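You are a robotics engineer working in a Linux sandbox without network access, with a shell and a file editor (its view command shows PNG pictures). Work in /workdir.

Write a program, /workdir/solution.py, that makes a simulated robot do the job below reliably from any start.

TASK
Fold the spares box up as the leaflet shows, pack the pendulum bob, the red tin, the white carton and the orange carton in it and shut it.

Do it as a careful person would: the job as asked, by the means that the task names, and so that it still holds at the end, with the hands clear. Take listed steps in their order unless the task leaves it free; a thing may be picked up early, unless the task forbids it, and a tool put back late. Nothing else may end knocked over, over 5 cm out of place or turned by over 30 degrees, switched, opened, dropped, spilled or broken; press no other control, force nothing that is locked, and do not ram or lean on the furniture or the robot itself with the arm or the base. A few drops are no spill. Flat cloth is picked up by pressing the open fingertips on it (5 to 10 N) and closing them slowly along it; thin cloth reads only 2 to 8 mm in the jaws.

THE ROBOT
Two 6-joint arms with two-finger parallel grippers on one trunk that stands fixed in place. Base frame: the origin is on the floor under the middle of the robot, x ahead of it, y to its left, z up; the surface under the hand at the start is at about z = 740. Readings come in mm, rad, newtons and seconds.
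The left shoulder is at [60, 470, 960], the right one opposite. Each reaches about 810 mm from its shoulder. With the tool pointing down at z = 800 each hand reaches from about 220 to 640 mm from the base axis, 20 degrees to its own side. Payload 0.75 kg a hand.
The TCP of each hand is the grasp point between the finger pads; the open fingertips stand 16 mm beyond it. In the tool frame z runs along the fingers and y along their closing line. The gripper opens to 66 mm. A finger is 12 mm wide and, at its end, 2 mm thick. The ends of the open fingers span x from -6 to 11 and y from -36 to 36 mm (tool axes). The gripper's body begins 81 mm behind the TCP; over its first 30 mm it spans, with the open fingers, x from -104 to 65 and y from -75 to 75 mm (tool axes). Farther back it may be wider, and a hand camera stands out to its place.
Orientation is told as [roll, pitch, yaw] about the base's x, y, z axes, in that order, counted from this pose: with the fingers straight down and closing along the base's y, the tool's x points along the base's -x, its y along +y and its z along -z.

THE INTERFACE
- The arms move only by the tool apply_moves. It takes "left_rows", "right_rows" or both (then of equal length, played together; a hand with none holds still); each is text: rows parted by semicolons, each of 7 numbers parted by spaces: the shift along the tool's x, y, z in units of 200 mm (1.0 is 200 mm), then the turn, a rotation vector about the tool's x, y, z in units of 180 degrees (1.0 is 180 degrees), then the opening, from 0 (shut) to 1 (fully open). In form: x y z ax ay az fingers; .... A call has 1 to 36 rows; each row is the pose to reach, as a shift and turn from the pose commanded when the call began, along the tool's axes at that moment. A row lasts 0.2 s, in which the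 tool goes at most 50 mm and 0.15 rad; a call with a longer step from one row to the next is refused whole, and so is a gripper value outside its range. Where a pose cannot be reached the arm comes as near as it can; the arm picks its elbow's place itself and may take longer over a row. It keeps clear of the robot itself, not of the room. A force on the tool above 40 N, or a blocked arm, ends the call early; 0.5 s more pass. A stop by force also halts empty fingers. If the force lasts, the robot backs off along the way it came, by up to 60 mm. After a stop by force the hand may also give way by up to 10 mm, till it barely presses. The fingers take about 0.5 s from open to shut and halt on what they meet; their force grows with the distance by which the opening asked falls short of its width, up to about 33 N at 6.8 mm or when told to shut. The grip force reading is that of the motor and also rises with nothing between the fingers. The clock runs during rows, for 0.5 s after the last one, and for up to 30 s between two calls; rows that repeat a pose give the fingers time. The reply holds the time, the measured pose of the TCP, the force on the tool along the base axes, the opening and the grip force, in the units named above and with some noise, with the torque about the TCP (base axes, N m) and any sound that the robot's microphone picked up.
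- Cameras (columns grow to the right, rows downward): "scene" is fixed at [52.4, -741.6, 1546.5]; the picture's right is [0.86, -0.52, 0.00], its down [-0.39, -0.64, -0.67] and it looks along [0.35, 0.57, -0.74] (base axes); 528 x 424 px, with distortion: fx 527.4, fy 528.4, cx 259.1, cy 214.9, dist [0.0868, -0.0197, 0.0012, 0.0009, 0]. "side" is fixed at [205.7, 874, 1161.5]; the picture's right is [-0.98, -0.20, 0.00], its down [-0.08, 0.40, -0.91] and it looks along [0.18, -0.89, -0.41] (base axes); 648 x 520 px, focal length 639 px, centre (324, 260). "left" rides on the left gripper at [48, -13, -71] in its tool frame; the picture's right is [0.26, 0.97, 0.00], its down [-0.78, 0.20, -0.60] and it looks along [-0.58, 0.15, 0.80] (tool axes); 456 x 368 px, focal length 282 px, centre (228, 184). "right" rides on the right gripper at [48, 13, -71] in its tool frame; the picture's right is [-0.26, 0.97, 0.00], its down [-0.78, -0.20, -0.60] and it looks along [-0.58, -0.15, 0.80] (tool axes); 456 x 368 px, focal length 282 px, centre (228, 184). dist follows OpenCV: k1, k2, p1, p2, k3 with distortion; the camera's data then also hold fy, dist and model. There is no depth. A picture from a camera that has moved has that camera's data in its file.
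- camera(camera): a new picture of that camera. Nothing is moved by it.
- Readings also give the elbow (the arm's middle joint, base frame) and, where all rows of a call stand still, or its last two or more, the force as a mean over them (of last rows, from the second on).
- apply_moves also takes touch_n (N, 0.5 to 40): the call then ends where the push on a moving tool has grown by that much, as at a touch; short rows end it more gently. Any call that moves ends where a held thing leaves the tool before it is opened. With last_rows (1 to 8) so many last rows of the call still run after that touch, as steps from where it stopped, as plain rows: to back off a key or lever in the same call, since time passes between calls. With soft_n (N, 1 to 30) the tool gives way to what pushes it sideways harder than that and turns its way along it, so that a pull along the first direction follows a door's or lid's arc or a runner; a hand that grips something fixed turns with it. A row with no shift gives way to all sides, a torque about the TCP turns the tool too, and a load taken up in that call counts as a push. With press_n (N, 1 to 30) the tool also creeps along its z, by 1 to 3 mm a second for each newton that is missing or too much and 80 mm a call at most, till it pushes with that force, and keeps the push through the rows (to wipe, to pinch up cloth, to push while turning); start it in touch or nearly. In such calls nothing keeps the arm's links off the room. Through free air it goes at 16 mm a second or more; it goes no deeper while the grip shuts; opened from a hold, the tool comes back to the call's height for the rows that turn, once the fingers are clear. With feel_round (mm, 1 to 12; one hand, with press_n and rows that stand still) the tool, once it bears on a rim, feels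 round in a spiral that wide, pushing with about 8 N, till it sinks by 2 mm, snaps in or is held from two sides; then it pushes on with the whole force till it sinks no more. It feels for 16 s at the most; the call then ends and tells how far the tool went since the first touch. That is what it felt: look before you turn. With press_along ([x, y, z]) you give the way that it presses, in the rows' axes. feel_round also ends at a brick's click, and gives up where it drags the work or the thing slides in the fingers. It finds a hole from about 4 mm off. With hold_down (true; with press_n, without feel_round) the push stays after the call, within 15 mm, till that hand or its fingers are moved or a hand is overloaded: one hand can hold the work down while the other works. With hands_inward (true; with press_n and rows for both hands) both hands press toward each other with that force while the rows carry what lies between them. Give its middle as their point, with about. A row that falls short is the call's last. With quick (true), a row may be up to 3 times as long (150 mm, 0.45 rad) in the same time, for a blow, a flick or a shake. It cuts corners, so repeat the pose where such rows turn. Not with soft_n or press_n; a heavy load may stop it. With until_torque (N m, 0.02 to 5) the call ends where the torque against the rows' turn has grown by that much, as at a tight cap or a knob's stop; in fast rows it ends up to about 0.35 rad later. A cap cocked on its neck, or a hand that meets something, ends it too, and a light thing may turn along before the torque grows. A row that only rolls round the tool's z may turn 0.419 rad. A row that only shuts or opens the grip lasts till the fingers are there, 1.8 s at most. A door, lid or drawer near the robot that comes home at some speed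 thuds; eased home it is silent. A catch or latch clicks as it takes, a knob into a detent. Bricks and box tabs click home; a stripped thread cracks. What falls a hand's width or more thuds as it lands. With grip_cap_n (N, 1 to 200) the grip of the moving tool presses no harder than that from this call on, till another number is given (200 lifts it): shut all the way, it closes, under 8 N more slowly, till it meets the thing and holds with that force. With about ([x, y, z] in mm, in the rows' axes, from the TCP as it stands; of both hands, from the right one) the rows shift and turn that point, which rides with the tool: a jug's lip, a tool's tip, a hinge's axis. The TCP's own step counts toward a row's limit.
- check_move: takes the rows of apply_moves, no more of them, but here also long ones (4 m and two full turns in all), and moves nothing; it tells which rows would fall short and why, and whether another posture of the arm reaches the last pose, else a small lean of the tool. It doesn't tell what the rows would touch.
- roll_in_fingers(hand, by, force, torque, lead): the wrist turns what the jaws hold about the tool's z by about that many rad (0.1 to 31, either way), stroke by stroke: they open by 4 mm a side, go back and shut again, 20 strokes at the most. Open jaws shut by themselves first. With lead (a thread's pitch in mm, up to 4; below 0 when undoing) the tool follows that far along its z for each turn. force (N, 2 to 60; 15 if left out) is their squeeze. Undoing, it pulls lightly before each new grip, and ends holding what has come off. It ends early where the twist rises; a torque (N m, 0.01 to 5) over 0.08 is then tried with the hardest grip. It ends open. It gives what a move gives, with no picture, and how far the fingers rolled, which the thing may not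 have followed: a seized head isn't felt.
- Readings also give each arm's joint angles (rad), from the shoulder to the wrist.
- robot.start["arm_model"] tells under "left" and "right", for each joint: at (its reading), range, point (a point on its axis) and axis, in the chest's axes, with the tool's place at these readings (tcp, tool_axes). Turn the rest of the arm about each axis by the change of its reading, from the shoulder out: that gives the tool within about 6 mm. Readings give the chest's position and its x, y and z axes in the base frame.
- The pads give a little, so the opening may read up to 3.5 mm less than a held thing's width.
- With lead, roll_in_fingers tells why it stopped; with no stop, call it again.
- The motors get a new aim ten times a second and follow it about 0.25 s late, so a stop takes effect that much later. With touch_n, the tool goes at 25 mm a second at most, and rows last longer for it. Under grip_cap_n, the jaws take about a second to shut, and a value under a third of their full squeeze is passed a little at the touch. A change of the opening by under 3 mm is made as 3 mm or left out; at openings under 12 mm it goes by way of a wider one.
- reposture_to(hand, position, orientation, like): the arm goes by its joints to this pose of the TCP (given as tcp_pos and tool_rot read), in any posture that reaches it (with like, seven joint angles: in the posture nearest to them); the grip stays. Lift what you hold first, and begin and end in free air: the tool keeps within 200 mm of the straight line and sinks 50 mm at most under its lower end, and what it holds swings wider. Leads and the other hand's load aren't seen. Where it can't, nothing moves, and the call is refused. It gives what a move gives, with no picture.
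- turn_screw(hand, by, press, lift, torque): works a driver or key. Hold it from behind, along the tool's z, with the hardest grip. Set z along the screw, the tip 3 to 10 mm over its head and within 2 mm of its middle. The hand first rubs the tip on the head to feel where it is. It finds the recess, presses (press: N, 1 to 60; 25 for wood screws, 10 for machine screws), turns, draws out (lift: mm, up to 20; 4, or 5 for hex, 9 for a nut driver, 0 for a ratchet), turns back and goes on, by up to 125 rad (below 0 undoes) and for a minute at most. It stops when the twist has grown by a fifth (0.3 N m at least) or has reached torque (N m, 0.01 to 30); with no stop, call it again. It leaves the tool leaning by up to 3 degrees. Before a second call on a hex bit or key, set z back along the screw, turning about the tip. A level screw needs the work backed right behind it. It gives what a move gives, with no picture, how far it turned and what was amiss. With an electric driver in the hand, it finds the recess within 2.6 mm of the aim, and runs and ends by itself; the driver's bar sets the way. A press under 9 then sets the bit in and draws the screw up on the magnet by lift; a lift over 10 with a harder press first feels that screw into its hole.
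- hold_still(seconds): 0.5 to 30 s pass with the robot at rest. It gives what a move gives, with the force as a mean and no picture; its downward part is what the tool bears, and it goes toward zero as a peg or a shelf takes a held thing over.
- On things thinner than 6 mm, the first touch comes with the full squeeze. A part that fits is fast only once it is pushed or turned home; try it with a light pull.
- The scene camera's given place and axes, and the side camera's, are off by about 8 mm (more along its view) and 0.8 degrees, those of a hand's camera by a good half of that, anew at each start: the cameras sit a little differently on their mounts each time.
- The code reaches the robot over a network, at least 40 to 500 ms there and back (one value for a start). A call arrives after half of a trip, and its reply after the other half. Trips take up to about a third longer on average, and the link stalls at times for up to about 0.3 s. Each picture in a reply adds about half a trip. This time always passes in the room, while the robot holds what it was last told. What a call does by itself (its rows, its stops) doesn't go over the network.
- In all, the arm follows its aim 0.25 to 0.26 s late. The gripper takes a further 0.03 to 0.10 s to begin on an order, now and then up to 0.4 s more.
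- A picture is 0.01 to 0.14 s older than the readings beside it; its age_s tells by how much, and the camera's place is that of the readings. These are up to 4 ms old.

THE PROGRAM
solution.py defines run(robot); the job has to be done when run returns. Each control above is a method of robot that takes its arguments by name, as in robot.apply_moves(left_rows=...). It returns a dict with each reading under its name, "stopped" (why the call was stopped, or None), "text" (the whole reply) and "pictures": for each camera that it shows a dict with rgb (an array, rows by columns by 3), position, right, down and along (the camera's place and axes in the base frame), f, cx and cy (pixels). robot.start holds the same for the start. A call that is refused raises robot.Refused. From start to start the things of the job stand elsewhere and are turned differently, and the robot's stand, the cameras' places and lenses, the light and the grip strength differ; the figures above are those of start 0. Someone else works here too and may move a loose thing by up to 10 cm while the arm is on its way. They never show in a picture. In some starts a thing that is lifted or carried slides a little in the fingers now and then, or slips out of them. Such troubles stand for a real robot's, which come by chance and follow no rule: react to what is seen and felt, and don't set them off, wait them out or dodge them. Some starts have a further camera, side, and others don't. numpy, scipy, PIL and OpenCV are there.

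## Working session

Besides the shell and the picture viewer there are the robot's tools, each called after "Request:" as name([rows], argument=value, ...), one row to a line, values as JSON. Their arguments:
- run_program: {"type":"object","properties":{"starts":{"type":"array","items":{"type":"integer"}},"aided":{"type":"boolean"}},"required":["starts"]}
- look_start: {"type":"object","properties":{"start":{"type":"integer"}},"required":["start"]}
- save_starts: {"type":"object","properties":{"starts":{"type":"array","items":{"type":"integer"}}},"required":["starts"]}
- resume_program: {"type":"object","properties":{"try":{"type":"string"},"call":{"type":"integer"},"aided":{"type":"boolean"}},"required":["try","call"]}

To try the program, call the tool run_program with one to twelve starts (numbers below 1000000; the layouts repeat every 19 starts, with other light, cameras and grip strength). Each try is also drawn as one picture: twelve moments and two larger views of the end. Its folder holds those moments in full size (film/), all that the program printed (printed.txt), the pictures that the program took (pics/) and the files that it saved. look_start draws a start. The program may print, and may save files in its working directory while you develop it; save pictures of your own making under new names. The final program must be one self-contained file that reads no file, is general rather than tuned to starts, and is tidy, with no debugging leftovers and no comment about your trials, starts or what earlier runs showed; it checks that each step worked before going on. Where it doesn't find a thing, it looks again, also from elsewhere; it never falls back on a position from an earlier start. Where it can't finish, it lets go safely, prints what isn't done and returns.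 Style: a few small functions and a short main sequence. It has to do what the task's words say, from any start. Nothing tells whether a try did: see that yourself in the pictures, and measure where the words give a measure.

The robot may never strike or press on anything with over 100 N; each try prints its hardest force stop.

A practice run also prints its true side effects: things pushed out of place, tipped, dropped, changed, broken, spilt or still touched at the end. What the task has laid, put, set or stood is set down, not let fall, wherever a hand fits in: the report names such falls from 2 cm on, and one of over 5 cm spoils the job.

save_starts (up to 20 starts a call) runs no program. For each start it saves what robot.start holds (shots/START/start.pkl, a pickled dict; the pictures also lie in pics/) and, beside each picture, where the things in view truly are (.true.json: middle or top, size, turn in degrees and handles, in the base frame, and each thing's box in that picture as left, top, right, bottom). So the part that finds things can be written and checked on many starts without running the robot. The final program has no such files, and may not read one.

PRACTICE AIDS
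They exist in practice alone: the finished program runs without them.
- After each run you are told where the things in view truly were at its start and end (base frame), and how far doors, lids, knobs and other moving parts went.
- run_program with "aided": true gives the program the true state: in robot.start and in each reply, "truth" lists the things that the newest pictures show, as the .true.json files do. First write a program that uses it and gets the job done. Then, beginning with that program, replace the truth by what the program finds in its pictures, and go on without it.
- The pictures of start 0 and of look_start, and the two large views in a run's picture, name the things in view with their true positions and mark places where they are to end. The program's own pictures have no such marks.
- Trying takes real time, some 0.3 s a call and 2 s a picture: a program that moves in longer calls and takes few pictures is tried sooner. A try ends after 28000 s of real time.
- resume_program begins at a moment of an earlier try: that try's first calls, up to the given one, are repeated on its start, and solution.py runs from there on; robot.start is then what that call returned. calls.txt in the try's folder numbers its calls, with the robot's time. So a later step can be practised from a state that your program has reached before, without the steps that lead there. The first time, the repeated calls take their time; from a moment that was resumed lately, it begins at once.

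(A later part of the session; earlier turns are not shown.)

View /workdir/v/a.png

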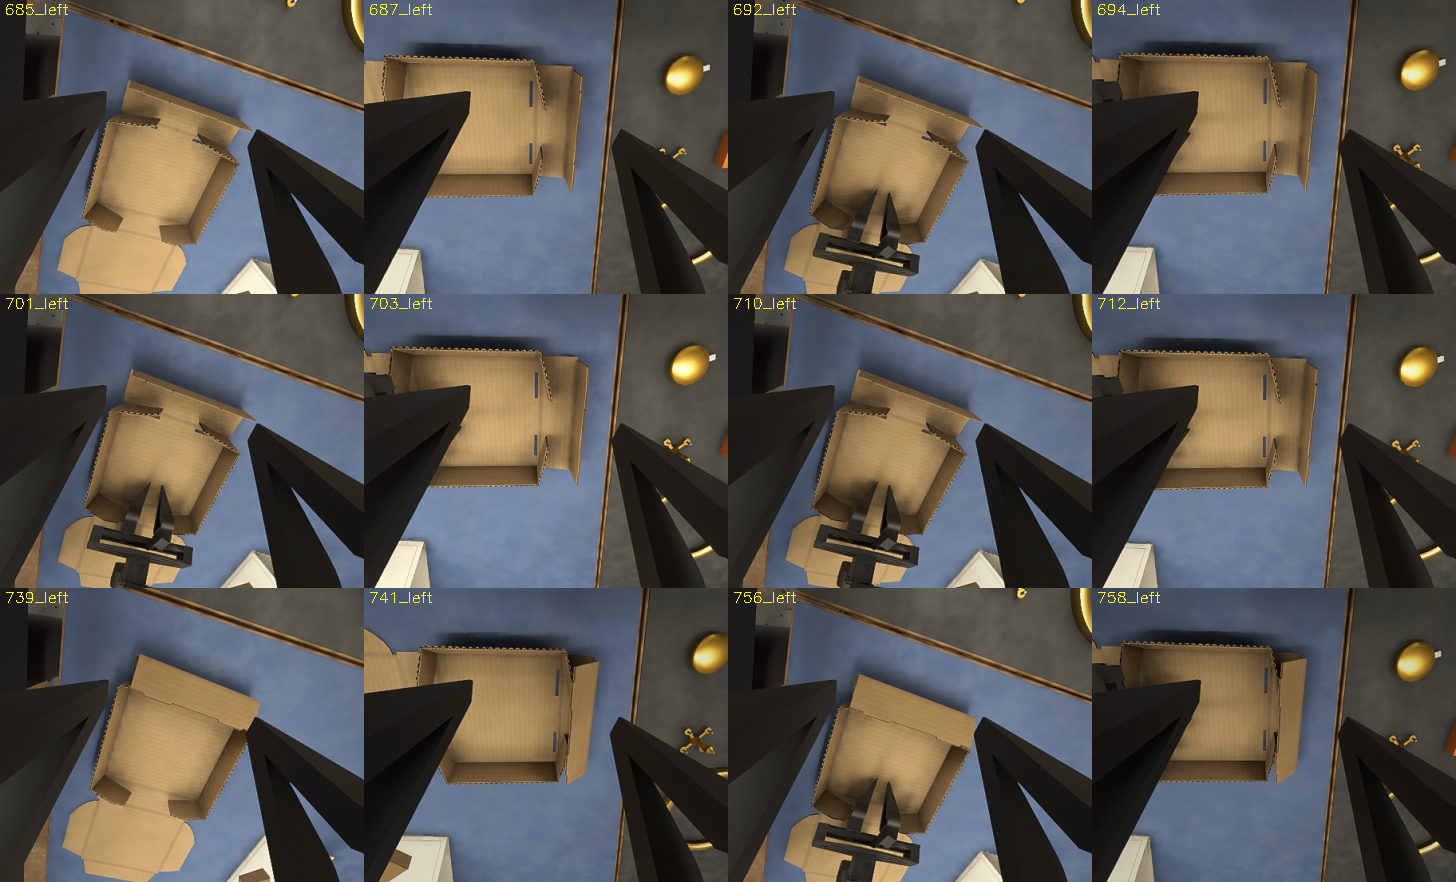

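View /workdir/v/b.png

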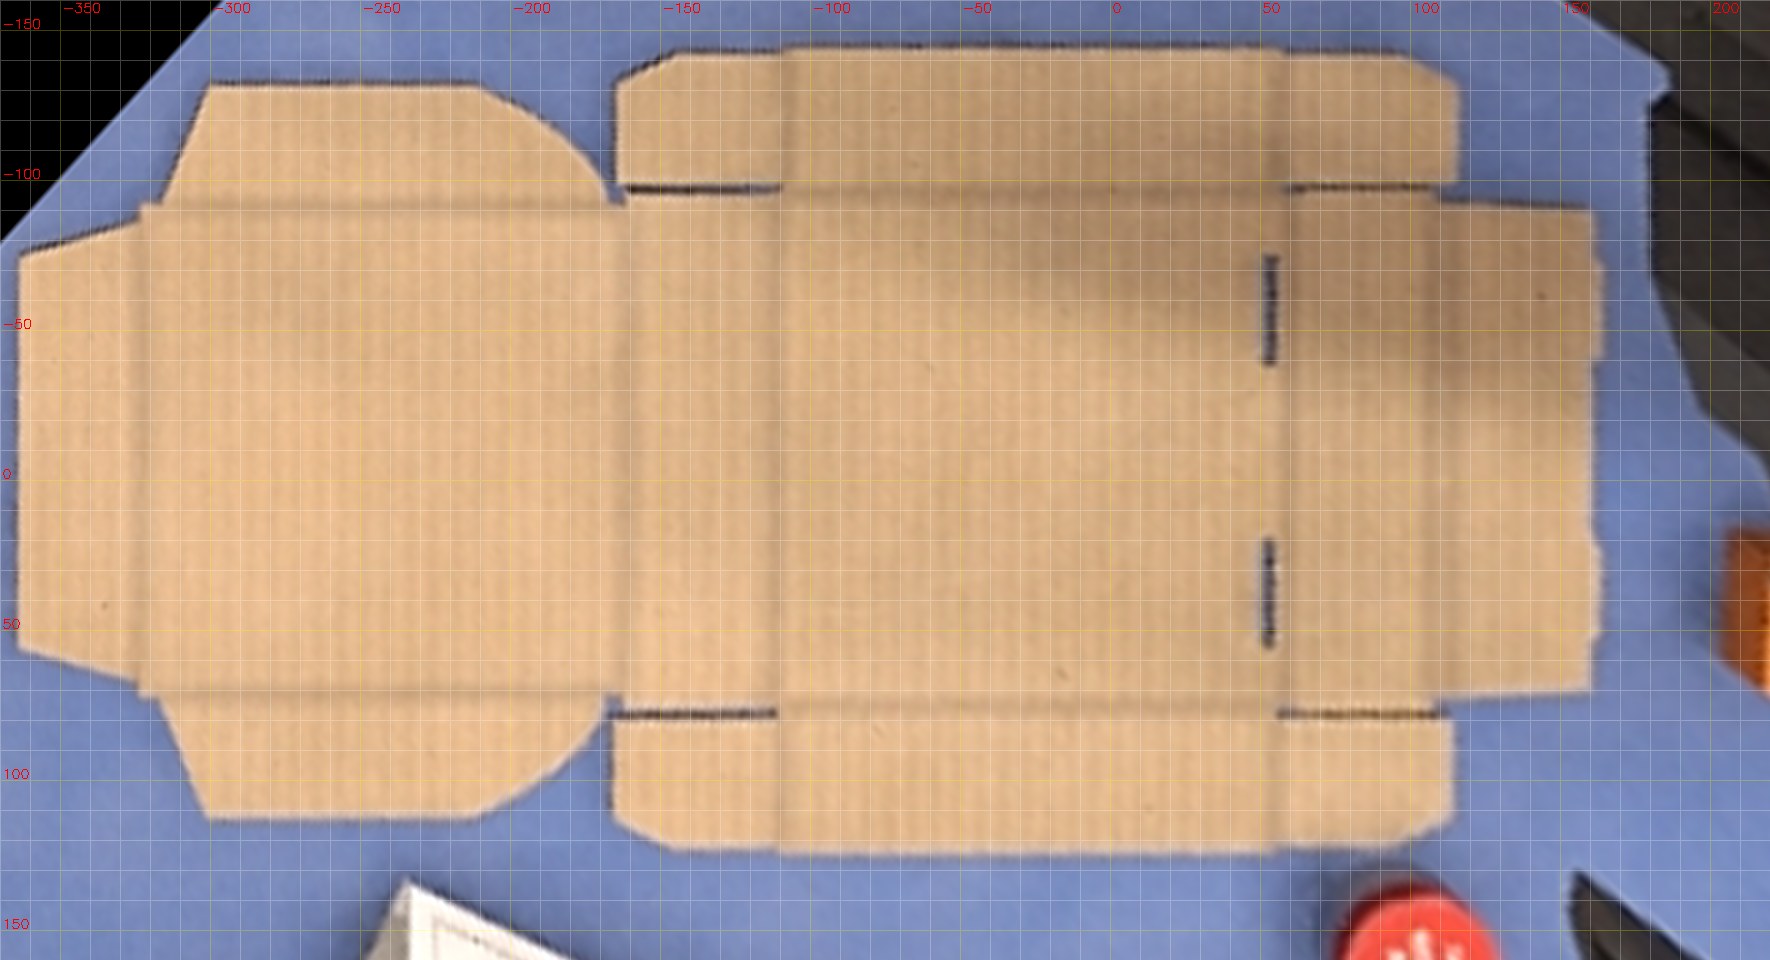

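```bash
cd /workdir && cat dev2.py solo.py go.sh exp.py; cat src/look.py src/main.py
```

```text
# development wrapper: logs the truth beside the program's estimates, saves and restores its state
import sys, pickle, os, time, traceback
sys.path.insert(0,'/workdir/src')
from main import *
import main
np.set_printoptions(precision=1,suppress=True,linewidth=250)
SHORT={'front wall':'F','wall top':'T','inner wall':'I','right side':'RS','left side':'LS','right front ear':'RF','left front ear':'LF','right back ear':'RB','left back ear':'LB','back wall':'B','lid':'LID','left lid wing':'LW','right lid wing':'RW','lid flap':'FL'}
SHOW={'fold_sides':'LS RS LF LB RF RB','fold_all_ears':'LS RS LF LB RF RB I T','fold_front':'LS RS LF RF F T I','raise_lid':'B LID LB RB F','fold_tabs':'B LID LW RW FL','pack':'B LID','shut':'B LID LW RW FL LB RB'}
class Spy:
    def __init__(s,robot):
        s._r=robot; s.start=robot.start; s.Refused=robot.Refused; s.T={}; s.n=0; s.fresh=set(); s.show=''; s.log=lambda *a:None; s.note(robot.start); s.t=0
    def note(s,r):
        s.fresh=set()
        for t in r.get('truth',[]) or []: s.T[t['name']]=t; s.fresh.add(t['name'])
    def __getattr__(s,k):
        f=getattr(s._r,k)
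        def g(**kw):
            r=f(**kw); s.n+=1; s.note(r); s.t=r.get('time_s',s.t)
            if r.get('stopped'): s.log('!! %d STOP %s'%(s.n,r['stopped'][11:70].split(';')[0]),*([] if 'held' in r['stopped'] else [(vec(*r[k+'_tcp_pos']).round(),vec(*r[k+'_wrist_force']).round(),r[k+'_joint angles'][4:]) for k in ('left','right') if k in r['stopped']]))
            for m in re.findall(r'(?im)^.*(?:click|thud|crack|sound|heard|micro).*$',r.get('text','')): s.log('!! %d %s'%(s.n,m[:80]))
            return r
        return g
    def box(s):
        b=s.T['spares box']; return frame([*b['centre'][:2],740],turn(Z,b['yaw']+180))
    def angles(s): return {k:s.T['spares box '+k]['now'] for k,v in SHORT.items() if 'spares box '+k in s.T}
    def ang(s,est=None):
        if 'spares box' not in s.T: return ''
        b=s.T['spares box']
        o='box %d %d %.0f%s |'%(*b['centre'][:2],(b['yaw']+360)%360-180,' t%s'%b['tilt'] if b['tilt'] else '')
        for k,v in SHORT.items():
            n='spares box '+k
            if n in s.T and v in s.show.split() and (abs(s.T[n]['now'])>1 or est and abs(est[k])>2):
                o+=' %s%s%.0f'%(v,'=' if n in s.fresh else '~',s.T[n]['now'])+('(%+.0f)'%(est[k]-s.T[n]['now']) if est and abs(est[k]-s.T[n]['now'])>2.5 else '')
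        return o
def play(robot,resume=None,until=None,verbose=(),only=None,steps=None,pics=False):
    if steps:
        import exp; main.STEPS=[getattr(exp,k) for k in steps]
    f=open('log.txt','w',buffering=1); log=lambda *a: print(*a,file=f)
    s=Spy(robot); s.log=log; first=0; G=np.eye(4); t0=time.time()
    if resume:
        S=pickle.load(open(f'/workdir/runs/{resume[0]}/state_{resume[1]}.pkl','rb'))
        now=s.start; s.start=S['start']; job=Job(s); job.rig.last=now if 'left_tcp_pos' in now else S['last']; s.n=resume[1]; s.T={**S['T'],**s.T}
        for a in (job.left,job.right):
            o=S[a.side]; a.errors=o['errors']; a.row=Row(*[o[k] for k in Row._fields])
        job.know(Box(S['box'],S['angles'])); G=S['G']; first=S['step']; job.rig.abroad={getattr(job.rig,k) for k in S.get('abroad',())}
    else: job=Job(s)
    aided='spares box' in s.T
    os.makedirs('views',exist_ok=True); plain=job.view
    def view(name):
        v=plain(name); a=v.arm
        pickle.dump(dict(picture={**v.picture,'rgb':cv2.imencode('.png',v.picture['rgb'])[1]},name=name,q=v.q,width=a and a.width,errors=a and a.errors,gains=job.gains[name],T=dict(s.T),fresh=s.fresh,G=G,box=job.box and (job.box.T,job.box.angles)),open('views/%04d.pkl'%s.n,'wb'))
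        return v
    job.view=view; pickle.dump({k:v for k,v in s.start.items()},open('start.pkl','wb'))
    def hook(tag,*a):
        nonlocal G
        if tag=='see':
            fit,card,mat,lost=a; e=untwist(inv(G@s.box())@fit.box.T) if aided else np.zeros(6)
            log('%d see%s'%(s.n,' LOST' if lost else ''),vec(e[0],e[1],e[5]*57),'n%d m%.1f%%'%(sum(fit.matched.values()),100*mat/max(card,1)),s.ang(fit.box.angles) if aided else (fit.box.T[:2,3],round(heading(fit.box.T[:3,0])),{SHORT[k]:round(x) for k,x in fit.box.angles.items() if SHORT[k] in s.show.split()}))
        elif tag=='sighted':
            n=[sum(f.matched.values()) for v,f in a[0]]
            if sum(k>100 for k in n)<6: log(s.n,'matched',n)
        elif tag=='dbg':
            a[0](s,log,lambda: Box(job.box.T,s.angles()),G)
        elif tag=='calibrated':
            if aided: s.camera(camera='scene'); G=job.box.T@inv(s.box())
            log(s.n,'cal',len(a[0]),a[0].max().round(1),'G',put(G,s.box()[:3,3])-s.box()[:3,3] if aided else '','%.1f'%heading(G[:3,0]))
        elif tag=='find':
            name,place,yaw,score=a; t=s.T.get(name)
            if t and 'bob' in name: t=dict(t,yaw=t['yaw']+90,centre=vec(*t['centre'])-turn(Z,t['yaw'])@Y*6)
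            e=(place-put(G,(*t['centre'][:2],740)))[:2] if t and aided else np.zeros(2)
            if 'find' in verbose or score<0.65 or abs(e).max()>3: log('%d find'%s.n,name,place[:2].round(),'%.2f'%score,e,'dyaw %.0f'%((yaw-t['yaw']+90)%180-90) if t and aided else '')
        elif tag in ('aside','pack'):
            g,place=a; log('%d %s'%(s.n,tag),g.thing.name,g.arm.side,g.thing.place[:2].round(),'->',place[:2].round(),'lean %.0f w%d cost %.0f'%(np.arccos(-g.R[2,2])/DEG,g.width,g.cost))
        elif step.__name__ in verbose or tag.split()[0] in verbose or tag in verbose:
            arm=a[0]
            if aided and pics: s.camera(camera='scene' if tag.split()[0] in ('push','grip','twisted','tuck','tucked','pressed','tipped') else arm.side)
            Bi=inv(job.box.T)
            log('%d  %s'%(s.n,tag),*[put(Bi,arm.tip(k)) for k in (1,-1)],(Bi[:3,:3]@vec(*arm.read('wrist_force'))).round().astype(int),'g',arm.width,arm.read('grasp_force'),s.ang() if aided else '')
    note.hook=hook
    try:
        for k,step in enumerate(main.STEPS):
            if k<first or only and step.__name__ not in only: continue
            s.show=SHOW.get(step.__name__,getattr(step,'show','')); step(job)
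            S=dict(start=s.start,last=job.rig.last,T=s.T,box=job.box.T,angles=job.box.angles,G=G,step=k+1,abroad=[a.side for a in job.rig.abroad])
            for a in (job.left,job.right): S[a.side]=dict(a.row._asdict(),errors=a.errors)
            pickle.dump(S,open(f'state_{s.n}.pkl','wb')); log('== %s done at call %d, %d s, real %d s cpu %d'%(step.__name__,s.n,s.t,time.time()-t0,time.process_time()))
            if step.__name__==until: break
        else: log('ALL DONE')
    except Stuck as why: log('STUCK in',step.__name__,s.n,why)
    except Exception: log(traceback.format_exc()[-1500:])
# rebuild views of a self-contained run from its pics
from offv import *
import json
class Solo:
    def __init__(s,run):
        s.dir='/workdir/runs/'+run; n=run.split('start')[1]
        s.job=Job(Fake(pickle.load(open(f'/workdir/shots/{n}/start.pkl','rb'))))
        s.files={int(os.path.basename(f)[:3]):f for f in sorted(glob.glob(s.dir+'/pics/*_[lr]*.png')) if not os.path.basename(f).startswith('000')}
    def view(s,n):
        f=s.files[n]; side='left' if 'left' in f else 'right'; a=getattr(s.job.rig,side)
        p={k:(np.array(v) if isinstance(v,list) else v) for k,v in json.load(open(f[:-3]+'json')).items()}; p['rgb']=cv2.imread(f)[...,::-1].copy()
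        e=a.errors; a.errors=np.zeros(17); T=camera_frame(p)@inv(a.mount)
        q=vec(heading(a.out_to(T[:3,3]))*DEG*a.axes[0,2],0.5,1.4,0,1.2,0); q=a.posture(T) if a.posture(T) is not None else a.solve(T,q)[0]; a.errors=e
        Q=np.zeros(7); Q[JOINTS]=q; s.job.rig.last={**s.job.rig.last,side+'_joint angles':Q,side+'_grip_width':66}
        v=View(p,s.job.gains[side],a); v.n=n; return v
    def cal(s,a,b):
        vs=[s.view(n) for n in s.files if a<=n<=b]
        S=[(v,fit_box([v],search_box([v]),FREE)) for v in vs]; S=[x for x in S if sum(x[1].matched.values())>60]
        while True:
            box,m=calibrate(S)
            if m.max()<2: return box
            del S[m.argmax()]
#!/bin/bash
# go.sh "args of play"
printf 'import sys; sys.path.insert(0,"/workdir")\nimport dev2\ndef run(robot): dev2.play(robot,%s)\n' "$1" > /workdir/solution.py
from main import *
import os, fold
def before_crease(job): pass
def crease(job): bend_top(job)
crease.show='F T I'
def roll(job):
    print(roll_in(job) and latch_front(job))
roll.show='F T I LS RS'
def latch(job): pass
from things import *

HANDY = {"left": vec(340, 260, 950), "right": vec(340, -400, 950)}
TURNS = [(-70, 10, -20), (-60, -10, 25), (-25, 30, 0), (-10, -15, -30), (10, -15, 30), (25, 30, 0), (60, -10, -25), (70, 10, 20)]


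class Job:
    """The robot, its cameras, and what it knows of the box."""

    def __init__(self, robot):
        self.rig = Rig(robot)
        self.left, self.right = self.rig.left, self.rig.right
        self.gains = {name: cast_of(picture["rgb"]) for name, picture in robot.start["pictures"].items()}
        self.box = None

    def view(self, name):
        return View(self.rig.robot.camera(camera=name)["pictures"][name], self.gains[name], getattr(self.rig, name, None))

    def look(self, arm, target, turns, distance=330):
        """Views of a target between the open fingers, with the wrist at about each yaw, pitch and roll."""
        views, sight = [], arm.mount[:3, :3] @ turn(X, 6) @ Z
        for yaw, pitch, roll in turns:
            R = turn(Z, heading(arm.out_to(target)) + yaw) @ turn(Y, pitch) @ turn(X, roll) @ aimed(Y)
            wish = np.clip(target - R @ (sight * distance + arm.mount[:3, 3]), (280, -999, self.rig.headroom + 30), (470, 999, 1150))
            for retreat in np.arange(0, 0.8, 0.08):
                place = wish + retreat * (HANDY[arm.side] - wish)
                swivel = Rotation.align_vectors([unit(target - place - R @ arm.mount[:3, 3])], [R @ sight])[0].as_matrix()
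                spot = Spot(frame(place, swivel @ R), 1)
                if arm.reaches(spot):
                    arm.travel(spot)
                    views.append(self.view(arm.side))
                    break
        return views

    def know(self, box):
        self.box = box
        self.rig.headroom = max(np.vstack(box.outlines())[:, 2].max() + 50, TABLE + 100)

    def see(self, arm, v, doubts=()):
        """Look at the box about v and bring its place and creases up to date; doubts gives creases' least, likely and greatest angles."""
        doubts = dict(doubts)
        self.know(self.box.bent({name: angles[1] for name, angles in doubts.items()}))
        box, views = self.box, []
        for turns in ([(-35, 12, 0), (35, 12, 0)], [(0, 25, 0), (60, 5, 15)], [(-60, 5, -15), (0, -10, 0)]):
            views = views[-1:] + self.look(arm, box.at(0, v, 20), turns)
            for lost in (False, True):
                box = search_box(views, self.box.angles) if lost else box
                fit = refit(views, box, {name: angles[::2] for name, angles in doubts.items()})
                mat, _, card = overlap(views, fit.box)
                note("see", fit, card, mat, lost)
                if sum(fit.matched.values()) > 90 and mat < 0.012 * card:
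                    return self.know(Box(level(fit.box.T), fit.box.angles))
        raise Stuck("the box is not to be seen as it should be")


def calibrate_arms(job):
    """Learn from the flat blank how far the arms' readings are off."""
    for _ in range(3):
        sightings = []
        for arm, v in ((job.right, -40), (job.left, 20)):
            fits = [(view, fit_box([view], search_box([view]), FREE)) for view in job.look(arm, job.box.at(0, v, 0), TURNS, 310)]
            note("sighted", fits)
            sightings += [(view, fit) for view, fit in fits if sum(fit.matched.values()) > 60]
        while min(sum(view.arm is arm for view, _ in sightings) for arm in (job.left, job.right)) >= 4:
            box, misses = calibrate(sightings)
            if misses.max() < 2:
                job.know(box)
                note("calibrated", misses)
                return
            del sightings[misses.argmax()]
    raise Stuck("the flat blank is not to be found")


def find_blank(job):
    views = [job.view("scene"), job.view("right")]
    job.know(search_box(views + job.look(job.right, vec(400, -280, TABLE), [(-30, 10, 0), (30, 10, 0)], 400)))
    calibrate_arms(job)
from lid import *


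def fold_sides(job):
    job.see(job.right, -30)
    place_box(job, FAR_SIDE)
    calibrate_arms(job)
    fold_side(job, "left side", FAR_SIDE, 146)
    fold_side(job, "right side", NEAR_SIDE, 139)


def fold_all_ears(job):
    place_box(job, BACK_EARS)
    fold_ears(job, "back", job.right, Pin(job.left, job.box, 60, 40), -70)
    lift_inner_wall(job)
    place_box(job, FRONT)
    fold_ears(job, "front", job.left, Pin(job.right, job.box, -35, 30), 90)


STEPS = [find_blank, clear_table, fold_sides, fold_all_ears, fold_front, raise_lid, fold_tabs, pack, shut]


def let_go(rig):
    for arm in (rig.left, rig.right):
        loose = Spot(arm.pose, max(arm.grip, min(arm.width / GAP + 0.2, 1)))
        arm.move(loose, loose, raised(loose, rig.headroom + 30), step=20, free=True)


def run(robot):
    job = Job(robot)
    for number, step in enumerate(STEPS):
        try:
            step(job)
        except (Stuck, robot.Refused) as reason:
            print(f"Stopped, as {reason}. Not done:", ", ".join(left.__name__.replace("_", " ") for left in STEPS[number:]))
            return let_go(job.rig)
    print("The box is folded, packed and shut.")
```

```bash
cd /workdir && cat src/core.py
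```

```text
import re
from collections import Counter, namedtuple
from itertools import islice, product

import numpy as np
import cv2
from scipy.spatial.transform import Rotation

DEG = np.pi / 180
X, Y, Z = np.eye(3)
TABLE = 740.0
JOINTS = [0, 1, 3, 4, 5, 6]
GAP = 66.0
TIP = np.array([2.7, 0.0, 16.0])
STIFFNESS = np.array([82, 295, 283, 46, 60, 15])
STAND = (180, 842)
REST = {"left": (320, 400, 960), "right": (300, -570, 980)}
HULL = np.array([(x, y, z) for y0, z, xs in ((36, 16, (-2, 8)), (75, -75, (-30, 35)), (25, -65, (65,)), (25, -90, (-104,)), (30, -200, (-30, 30)))
                 for x in xs for y in (-y0, y0)], float)
Row = namedtuple("Row", "aim grip sense wanted load")
Spot = namedtuple("Spot", "T grip load", defaults=[np.zeros(6)])


def vec(*a):
    return np.array(a, float)


def unit(a):
    return a / np.linalg.norm(a)


def turn(axis, degrees):
    return cv2.Rodrigues(unit(vec(*axis)) * degrees * DEG)[0]


def cos_sin(degrees):
    return np.cos(degrees * DEG), np.sin(degrees * DEG)


def heading(way):
    return np.arctan2(way[1], way[0]) / DEG


def lean(toward, degrees):
    """The way that fingers point when they lean by so much from straight down, their tips toward a direction."""
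    return unit(toward * (1, 1, 0)) * np.sin(degrees * DEG) - Z * np.cos(degrees * DEG)


def rotvec(R):
    return Rotation.from_matrix(R).as_rotvec()


def frame(p=(0, 0, 0), R=np.eye(3)):
    T = np.eye(4)
    T[:3, :3], T[:3, 3] = R, p
    return T


def twist(x):
    return frame(x[:3], cv2.Rodrigues(vec(*x[3:6]))[0])


def untwist(T):
    return np.r_[T[:3, 3], rotvec(T[:3, :3])]


def camera_frame(picture):
    axes = np.column_stack([picture[name] for name in ("right", "down", "along")])
    return frame(picture["position"], Rotation.from_matrix(axes).as_matrix())


def inv(T):
    return frame(-T[:3, :3].T @ T[:3, 3], T[:3, :3].T)


def put(T, points):
    return np.asarray(points, float) @ T[:3, :3].T + T[:3, 3]


def about(point, R):
    return frame(point - R @ point, R)


def blend(A, B, t):
    R = A[:3, :3] @ cv2.Rodrigues(t * rotvec(A[:3, :3].T @ B[:3, :3]))[0]
    return frame(A[:3, 3] + t * (B[:3, 3] - A[:3, 3]), R)


def clear_of_stand(T):
    points = put(T, HULL)
    return bool(np.all((points[:, 0] > STAND[0]) | (points[:, 2] > STAND[1])))


class Arm:
    """One arm: its kinematics, the errors of its readings, and moves that allow for joint friction."""

    def __init__(self, rig, side):
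        model = rig.robot.start["arm_model"][side]
        chest = vec(*rig.robot.start["chest position"])
        self.rig, self.side = rig, side
        self.zero = vec(*model["at"])[JOINTS]
        self.limits = np.array(model["range"])[JOINTS]
        self.points = np.array(model["point"])[JOINTS] + chest
        self.axes = np.array([unit(vec(*a)) for a in np.array(model["axis"])[JOINTS]])
        self.home = frame(model["tcp"] + chest, Rotation.from_matrix(np.array(model["tool_axes"]).T).as_matrix())
        self.errors = np.zeros(17)
        self.mount = inv(self.forward(self.q)[0]) @ camera_frame(rig.robot.start["pictures"][side])
        self.row = Row(self.q, 1.0, np.zeros(6), self.q, np.zeros(6))

    def read(self, key):
        return self.rig.last[f"{self.side}_{key}"]

    @property
    def q(self):
        return vec(*self.read("joint angles"))[JOINTS]

    @property
    def grip(self):
        return self.row.grip

    @property
    def pose(self):
        return self.truly(self.q)[0]

    @property
    def width(self):
        return self.read("grip_width")

    def tip(self, finger=0):
        return tip_of(self.pose, self.width / GAP, finger)

    def out_to(self, point):
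        """The level way from the shoulder to a point."""
        return (point - self.points[1]) * (1, 1, 0)

    def truly(self, q, errors=None):
        """Where the tool really is at readings q, and its Jacobian: the errors are joint offsets, then the shoulder's shift and tilt."""
        errors = self.errors if errors is None else errors
        T, J, _ = self.forward(q + errors[:6])
        return frame(self.points[1]) @ twist([*errors[6:11], 0]) @ frame(-self.points[1]) @ T, J

    def eye(self, q, errors=None):
        """Where the hand's camera really is at readings q: the last six errors are those of its mount."""
        errors = self.errors if errors is None else errors
        return self.truly(q, errors)[0] @ self.mount @ twist(errors[11:])

    def forward(self, q):
        T, points, axes = np.eye(4), np.zeros((6, 3)), np.zeros((6, 3))
        for j in range(6):
            points[j], axes[j] = put(T, self.points[j]), T[:3, :3] @ self.axes[j]
            T = T @ about(self.points[j], cv2.Rodrigues(self.axes[j] * (q[j] - self.zero[j]))[0])
        T = T @ self.home
        return T, np.vstack([np.cross(axes, T[:3, 3] - points).T, axes.T]), points

    def solve(self, goal, q):
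        """Joint readings near q that put the tool truly at goal, and what is left over in mm."""
        weight = vec(1, 1, 1, 150, 150, 150)
        for _ in range(40):
            T, J = self.truly(q)
            miss = weight * np.r_[goal[:3, 3] - T[:3, 3], rotvec(goal[:3, :3] @ T[:3, :3].T)]
            if np.linalg.norm(miss) < 0.05:
                break
            J = J * weight[:, None]
            dq = np.linalg.solve(J.T @ J + 20 * np.eye(6), J.T @ miss)
            q = np.clip(q + dq * min(1, 0.3 / np.abs(dq).max()), self.limits[:, 0] + 0.04, self.limits[:, 1] - 0.04)
        return q, np.linalg.norm(miss)

    def lag(self, q, sense, press=0):
        """By how much each joint trails its aim when it has last moved in the given sense; pressing down takes weight off the gears."""
        points = self.forward(q)[2]
        reach, borne = np.linalg.norm((points[4] - points[1])[:2]) / 500, max(0.2, abs(1 - press / 14))
        return sense * vec(3, 12 * reach * borne, 8.5 * borne, 4.5, 4.5, 4.5) / 1000 + vec(0, -2 * reach, 0, 0, -1, 0) / 1000

    def plan(self, way, step, spin, slack):
        """Rows along straight lines through way, a list of Spots."""
        rows = [self.row]
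        last = Spot(self.truly(self.row.wanted)[0], self.grip, self.row.load)
        for goal in way:
            count = max(rows_between(last.T, goal.T, step, spin), int(np.ceil(np.linalg.norm((goal.load - last.load)[:3]) / 10)))
            for t in np.arange(1, count + 1) / count:
                q, miss = self.solve(blend(last.T, goal.T, t), rows[-1].wanted)
                if miss > slack:
                    raise Stuck(f"the {self.side} hand cannot reach {goal.T[:3, 3].round()}")
                rows += self.onward(rows[-1], q, last.grip + t * (goal.grip - last.grip), last.load + t * (goal.load - last.load))
            last = goal
        return rows[1:]

    def onward(self, row, q, grip, load=np.zeros(6)):
        """The rows after a row that bring the joints to q while the tool pushes with a load."""
        sense = np.clip(row.sense + (q - row.wanted) / 0.001, -1, 1)
        aim = q + self.lag(q, sense, -load[2]) + self.truly(q)[1].T @ load / 1000 / STIFFNESS
        return self.toward(row.aim, Row(aim, grip, sense, q, load))

    def toward(self, aim, row):
        """Rows that are short enough, from an aim to a row."""
        parts = rows_between(self.forward(aim)[0], self.forward(row.aim)[0], 46, 8)
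        return [row._replace(aim=aim + share * (row.aim - aim)) for share in np.arange(1, parts + 1) / parts]

    def text(self, rows):
        back, lines = inv(self.forward(self.row.aim)[0]), []
        for row in rows:
            T = back @ self.forward(row.aim)[0]
            lines.append(" ".join(f"{x:.6f}" for x in [*T[:3, 3] / 200, *rotvec(T[:3, :3]) / np.pi, np.clip(row.grip, 0, 1)]))
        return ";".join(lines)

    def move(self, *way, **options):
        return self.rig.move({self: way}, **options)

    def posture(self, T, near=None):
        """Joint readings that put the tool at T with the wrist well inside its range, or None."""
        q = vec(heading(self.out_to(T[:3, 3])) * DEG * self.axes[0, 2], 0.5, 1.4, 0, 1.2, 0)
        tilt = self.truly(q)[0][:3, :3].T @ T[:3, :3]
        q[5] = np.arctan2(tilt[1, 0] - tilt[0, 1], tilt[0, 0] + tilt[1, 1]) * np.sign(self.axes[5] @ self.home[:3, 2])
        q, miss = self.solve(T, q if near is None else near)
        return q if miss < 1 and q[4] > 0.3 and abs(q[5]) < 2.9 and clear_of_stand(T) else None

    def strain(self, *way):
        """How far the wrist has to twist to follow a way; infinite if it is out of reach."""
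        q, most = None, 0
        for spot in way:
            q = self.posture(spot.T, q)
            if q is None:
                return np.inf
            most = max(most, abs(q[5]))
        return most

    def reaches(self, *way):
        return self.strain(*way) < np.inf

    def swing(self, row, goal, grip):
        """The rows after a row that turn the joints evenly to goal, but do not let the tool sag."""
        rows, (A, B) = [row], (self.truly(q)[0] for q in (row.wanted, goal))
        count = max(rows_between(A, B, 36, 7), int(abs(goal - row.wanted).max() / 0.13))
        for t in np.arange(1, count + 1) / count:
            q = row.wanted + t * (goal - row.wanted)
            q = self.solve(raised(Spot(self.truly(q)[0], 0), A[2, 3] + t * (B[2, 3] - A[2, 3])).T, q)[0]
            rows += self.onward(rows[-1], q, row.grip + t * (grip - row.grip))
        return rows[1:]

    def rest(self):
        self.fly(Spot(frame(REST[self.side], aimed(Y)), 1))
        self.rig.abroad.discard(self)

    def travel(self, *way, over=None, stay=False):
        """Fly somewhere, once the other arm is out of the way; that one may stay if it has said so."""
        for arm in self.rig.abroad - {self}:
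            arm.rest()
        self.rig.abroad = set() if stay else {self}
        self.fly(*way, over=over)

    def fly(self, *way, over=None):
        """Move through free air, above the box or above a given height."""
        over = self.rig.headroom if over is None else over
        if not self.reaches(*way):
            raise Stuck(f"the {self.side} hand cannot reach {way[-1].T[:3, 3].round()}")
        for _ in range(2):
            rows = self.plan([raised(Spot(self.truly(self.row.wanted)[0], self.grip), over)], 36, 7, np.inf)
            q = self.posture(way[0].T)
            for spot in (raised(way[0], over), *way):
                near = self.posture(spot.T, q)
                if near is not None:
                    rows, q = rows + self.swing(rows[-1], near, spot.grip), near
            if self.rig.play({self: rows}, free=True):
                return
        raise Stuck(f"the {self.side} arm is blocked")


def raised(spot, height):
    return spot._replace(T=frame(Z * max(height - spot.T[2, 3], 0)) @ spot.T)


def rows_between(A, B, step, spin):
    shift, angle = np.linalg.norm(B[:3, 3] - A[:3, 3]), np.linalg.norm(rotvec(A[:3, :3].T @ B[:3, :3]))
    return int(max(shift / step, angle / (spin * DEG))) + 1


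class Stuck(Exception):
    """The job cannot go on."""


class Rig:
    """The robot with its two arms and its newest readings."""

    def __init__(self, robot):
        self.robot, self.last, self.headroom, self.heard = robot, robot.start, TABLE + 100, ""
        self.left, self.right = Arm(self, "left"), Arm(self, "right")
        self.abroad = {self.left, self.right}

    def move(self, ways, step=30, spin=6, free=False, **options):
        """Take the arms along their ways together; in free air a way may fall short."""
        return self.play({arm: arm.plan(way, step, spin, np.inf if free else 12) for arm, way in ways.items()}, free, **options)

    def play(self, plans, free, **options):
        """Play the arms' rows; false if a force stopped them. A stop sets the aims of both arms to where they are."""
        moved = list(plans)
        while any(plans.values()):
            length = min(36, max(map(len, plans.values())))
            part = {arm: (rows + [rows[-1] if rows else arm.row] * length)[:length] for arm, rows in plans.items()}
            self.last = self.robot.apply_moves(**{f"{arm.side}_rows": arm.text(rows) for arm, rows in part.items()}, **options)
            self.heard += str(self.last.get("heard", ""))
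            stopped = self.last["stopped"]
            slipped = re.search(r"row (\d+).*held thing", stopped or "")
            done = int(slipped[1]) if slipped else length
            for arm, rows in part.items():
                arm.row, plans[arm] = rows[done - 1], plans[arm][done:]
            for arm in (self.left, self.right) if stopped else ():
                if slipped:
                    plans[arm] = arm.toward(arm.q, arm.row) + plans.get(arm, [])
                arm.row = arm.row._replace(aim=arm.q, wanted=arm.q, load=np.zeros(6))
            if stopped and not slipped:
                return False
        for arm in moved if free else ():
            arm.row = arm.row._replace(aim=arm.q + arm.lag(arm.q, arm.row.sense), wanted=arm.q, load=np.zeros(6))
        return True


def hand(tip, R, grip, finger=0, push=np.zeros(3)):
    """The Spot that puts a fingertip at tip, pushing with a force: finger is +1 or -1 along the tool's y, or 0 for their middle."""
    lever = R @ (TIP + Y * finger * (grip * GAP / 2 + 0.8))
    return Spot(frame(tip - lever, R), grip, np.r_[push, np.cross(lever, push)])


def tip_of(T, grip, finger=0):
    return put(T, TIP + Y * finger * (grip * GAP / 2 + 0.8))


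def aimed(closing, pointing=-Z):
    """The tool's axes for fingers that point as given and close as nearly as can be along closing."""
    z = unit(pointing)
    y = unit(closing - (closing @ z) * z)
    return np.column_stack([np.cross(y, z), y, z])


def note(*args):
    note.hook(*args)


note.hook = lambda *args: None
```

```bash
cd /workdir && sed -n '1,5p;560,660p' runs/117_start203/calls.txt | awk '{printf "%s:%s:%s ", $1,$2,substr($4,1,3)}'; cat offv.py
```

```text
1:0.1:cam 2:0.2:cam 3:3.1:app 4:4.6:app 5:4.7:cam 560:1169.2:cam 561:1172.3:app 562:1172.3:cam 563:1175.8:app 564:1178.6:app 565:1184.0:app 566:1186.1:app 567:1188.6:app 568:1189.8:app 569:1193.4:app 570:1193.4:cam 571:1196.4:app 572:1196.5:cam 573:1201.0:app 574:1203.8:app 575:1209.2:app 576:1212.8:app 577:1213.9:app 578:1217.9:app 579:1217.9:cam 580:1221.0:app 581:1221.0:cam 582:1223.5:app 583:1227.7:app 584:1231.0:app 585:1235.2:app 586:1237.4:app 587:1241.2:app 588:1241.2:cam 589:1244.2:app 590:1244.3:cam 591:1247.0:app 592:1249.0:app 593:1250.4:app 594:1258.2:app 595:1261.6:app 596:1263.3:app 597:1264.5:app 598:1266.6:app 599:1270.8:app 600:1274.8:app 601:1274.8:cam 602:1277.9:app 603:1277.9:cam 604:1281.7:app 605:1285.8:app 606:1288.9:app 607:1291.3:app 608:1293.9:app 609:1298.5:app 610:1303.2:app 611:1303.3:cam 612:1306.3:app 613:1306.3:cam 614:1310.3:app 615:1313.9:app 616:1313.9:cam 617:1317.3:app 618:1317.3:cam 619:1320.3:app 620:1323.7:app 621:1326.3:app 622:1332.3:app 623:1352.8:hol 624:1355.4:app 625:1356.8:app 626:1360.3:app 627:1360.4:cam 628:1363.6:app 629:1363.7:cam 630:1367.4:app 631:1372.0:app 632:1374.0:app 633:1377.6:app 634:1377.6:cam 635:1380.8:app 636:1380.9:cam 637:1383.8:app 638:1385.1:app 639:1386.7:app 640:1388.3:app 641:1389.6:app 642:1392.2:app 643:1392.3:cam 644:1395.5:app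 645:1395.5:cam 646:1398.2:app 647:1399.5:app 648:1401.1:app 649:1402.7:app 650:1403.8:app 651:1406.0:app 652:1406.0:cam 653:1409.3:app 654:1409.3:cam 655:1412.7:app 656:1415.1:app 657:1421.4:app 658:1423.7:app 659:1425.8:app 660:1427.4:app # offline: rebuild the views of a run
import sys,pickle,glob,os
sys.path.insert(0,'/workdir/src')
from main import *
np.set_printoptions(precision=1,suppress=True,linewidth=200)
class Fake:
    def __init__(s,st): s.start=st
class Run:
    def __init__(s,run=None):
        s.dir=sorted(glob.glob('/workdir/runs/%s*'%(run or '')))[-1]
        s.job=Job(Fake(pickle.load(open(s.dir+'/start.pkl','rb'))))
        s.ns=sorted(int(f[:4]) for f in os.listdir(s.dir+'/views'))
    def view(s,n):
        d=pickle.load(open(s.dir+'/views/%04d.pkl'%n,'rb')); p={**d['picture'],'rgb':cv2.imdecode(d['picture']['rgb'],1)}
        a=getattr(s.job.rig,d['name'],None)
        if a:
            q=np.zeros(7); q[JOINTS]=d['q']; s.job.rig.last={**s.job.rig.last,a.side+'_joint angles':q,a.side+'_grip_width':d['width']}; a.errors=d['errors']
        v=View(p,d['gains'],a); v.d=d; v.n=n
        v.box=d['box'] and Box(*d['box'])
        if 'spares box' in d['T']:
            b=d['T']['spares box']; v.true=Box(d['G']@frame([*b['centre'][:2],740],turn(Z,b['yaw']+180)),{k:d['T']['spares box '+k]['now'] for k in CREASES if 'spares box '+k in d['T']})
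        return v
    def between(s,a,b): return [s.view(n) for n in s.ns if a<=n<=b]
def draw(v,*boxes):
    im=np.ascontiguousarray(v.picture['rgb'][...,::-1])
    for box,c in zip(boxes,[(0,255,0),(0,0,255),(255,255,0)]):
        for o in box.outlines():
            p=v.project(o)
            if np.isfinite(p).all(): cv2.polylines(im,[np.int32(np.clip(p-0.5,-3000,3000)*8)],True,c,1,cv2.LINE_AA,3)
    im=cv2.resize(im,(456,368))
    if v.arm: im=np.ascontiguousarray(im[::-1,::-1])
    cv2.putText(im,str(v.n),(4,16),0,0.55,(0,255,255),2); return im
def sheet(ims,cols=3,scale=1,out='/workdir/v/a.png'):
    ims=list(ims); ims+=[ims[0]*0]*(-len(ims)%cols)
    cv2.imwrite(out,cv2.resize(np.vstack([np.hstack(ims[i:i+cols]) for i in range(0,len(ims),cols)]),None,fx=scale,fy=scale,interpolation=cv2.INTER_AREA))
```

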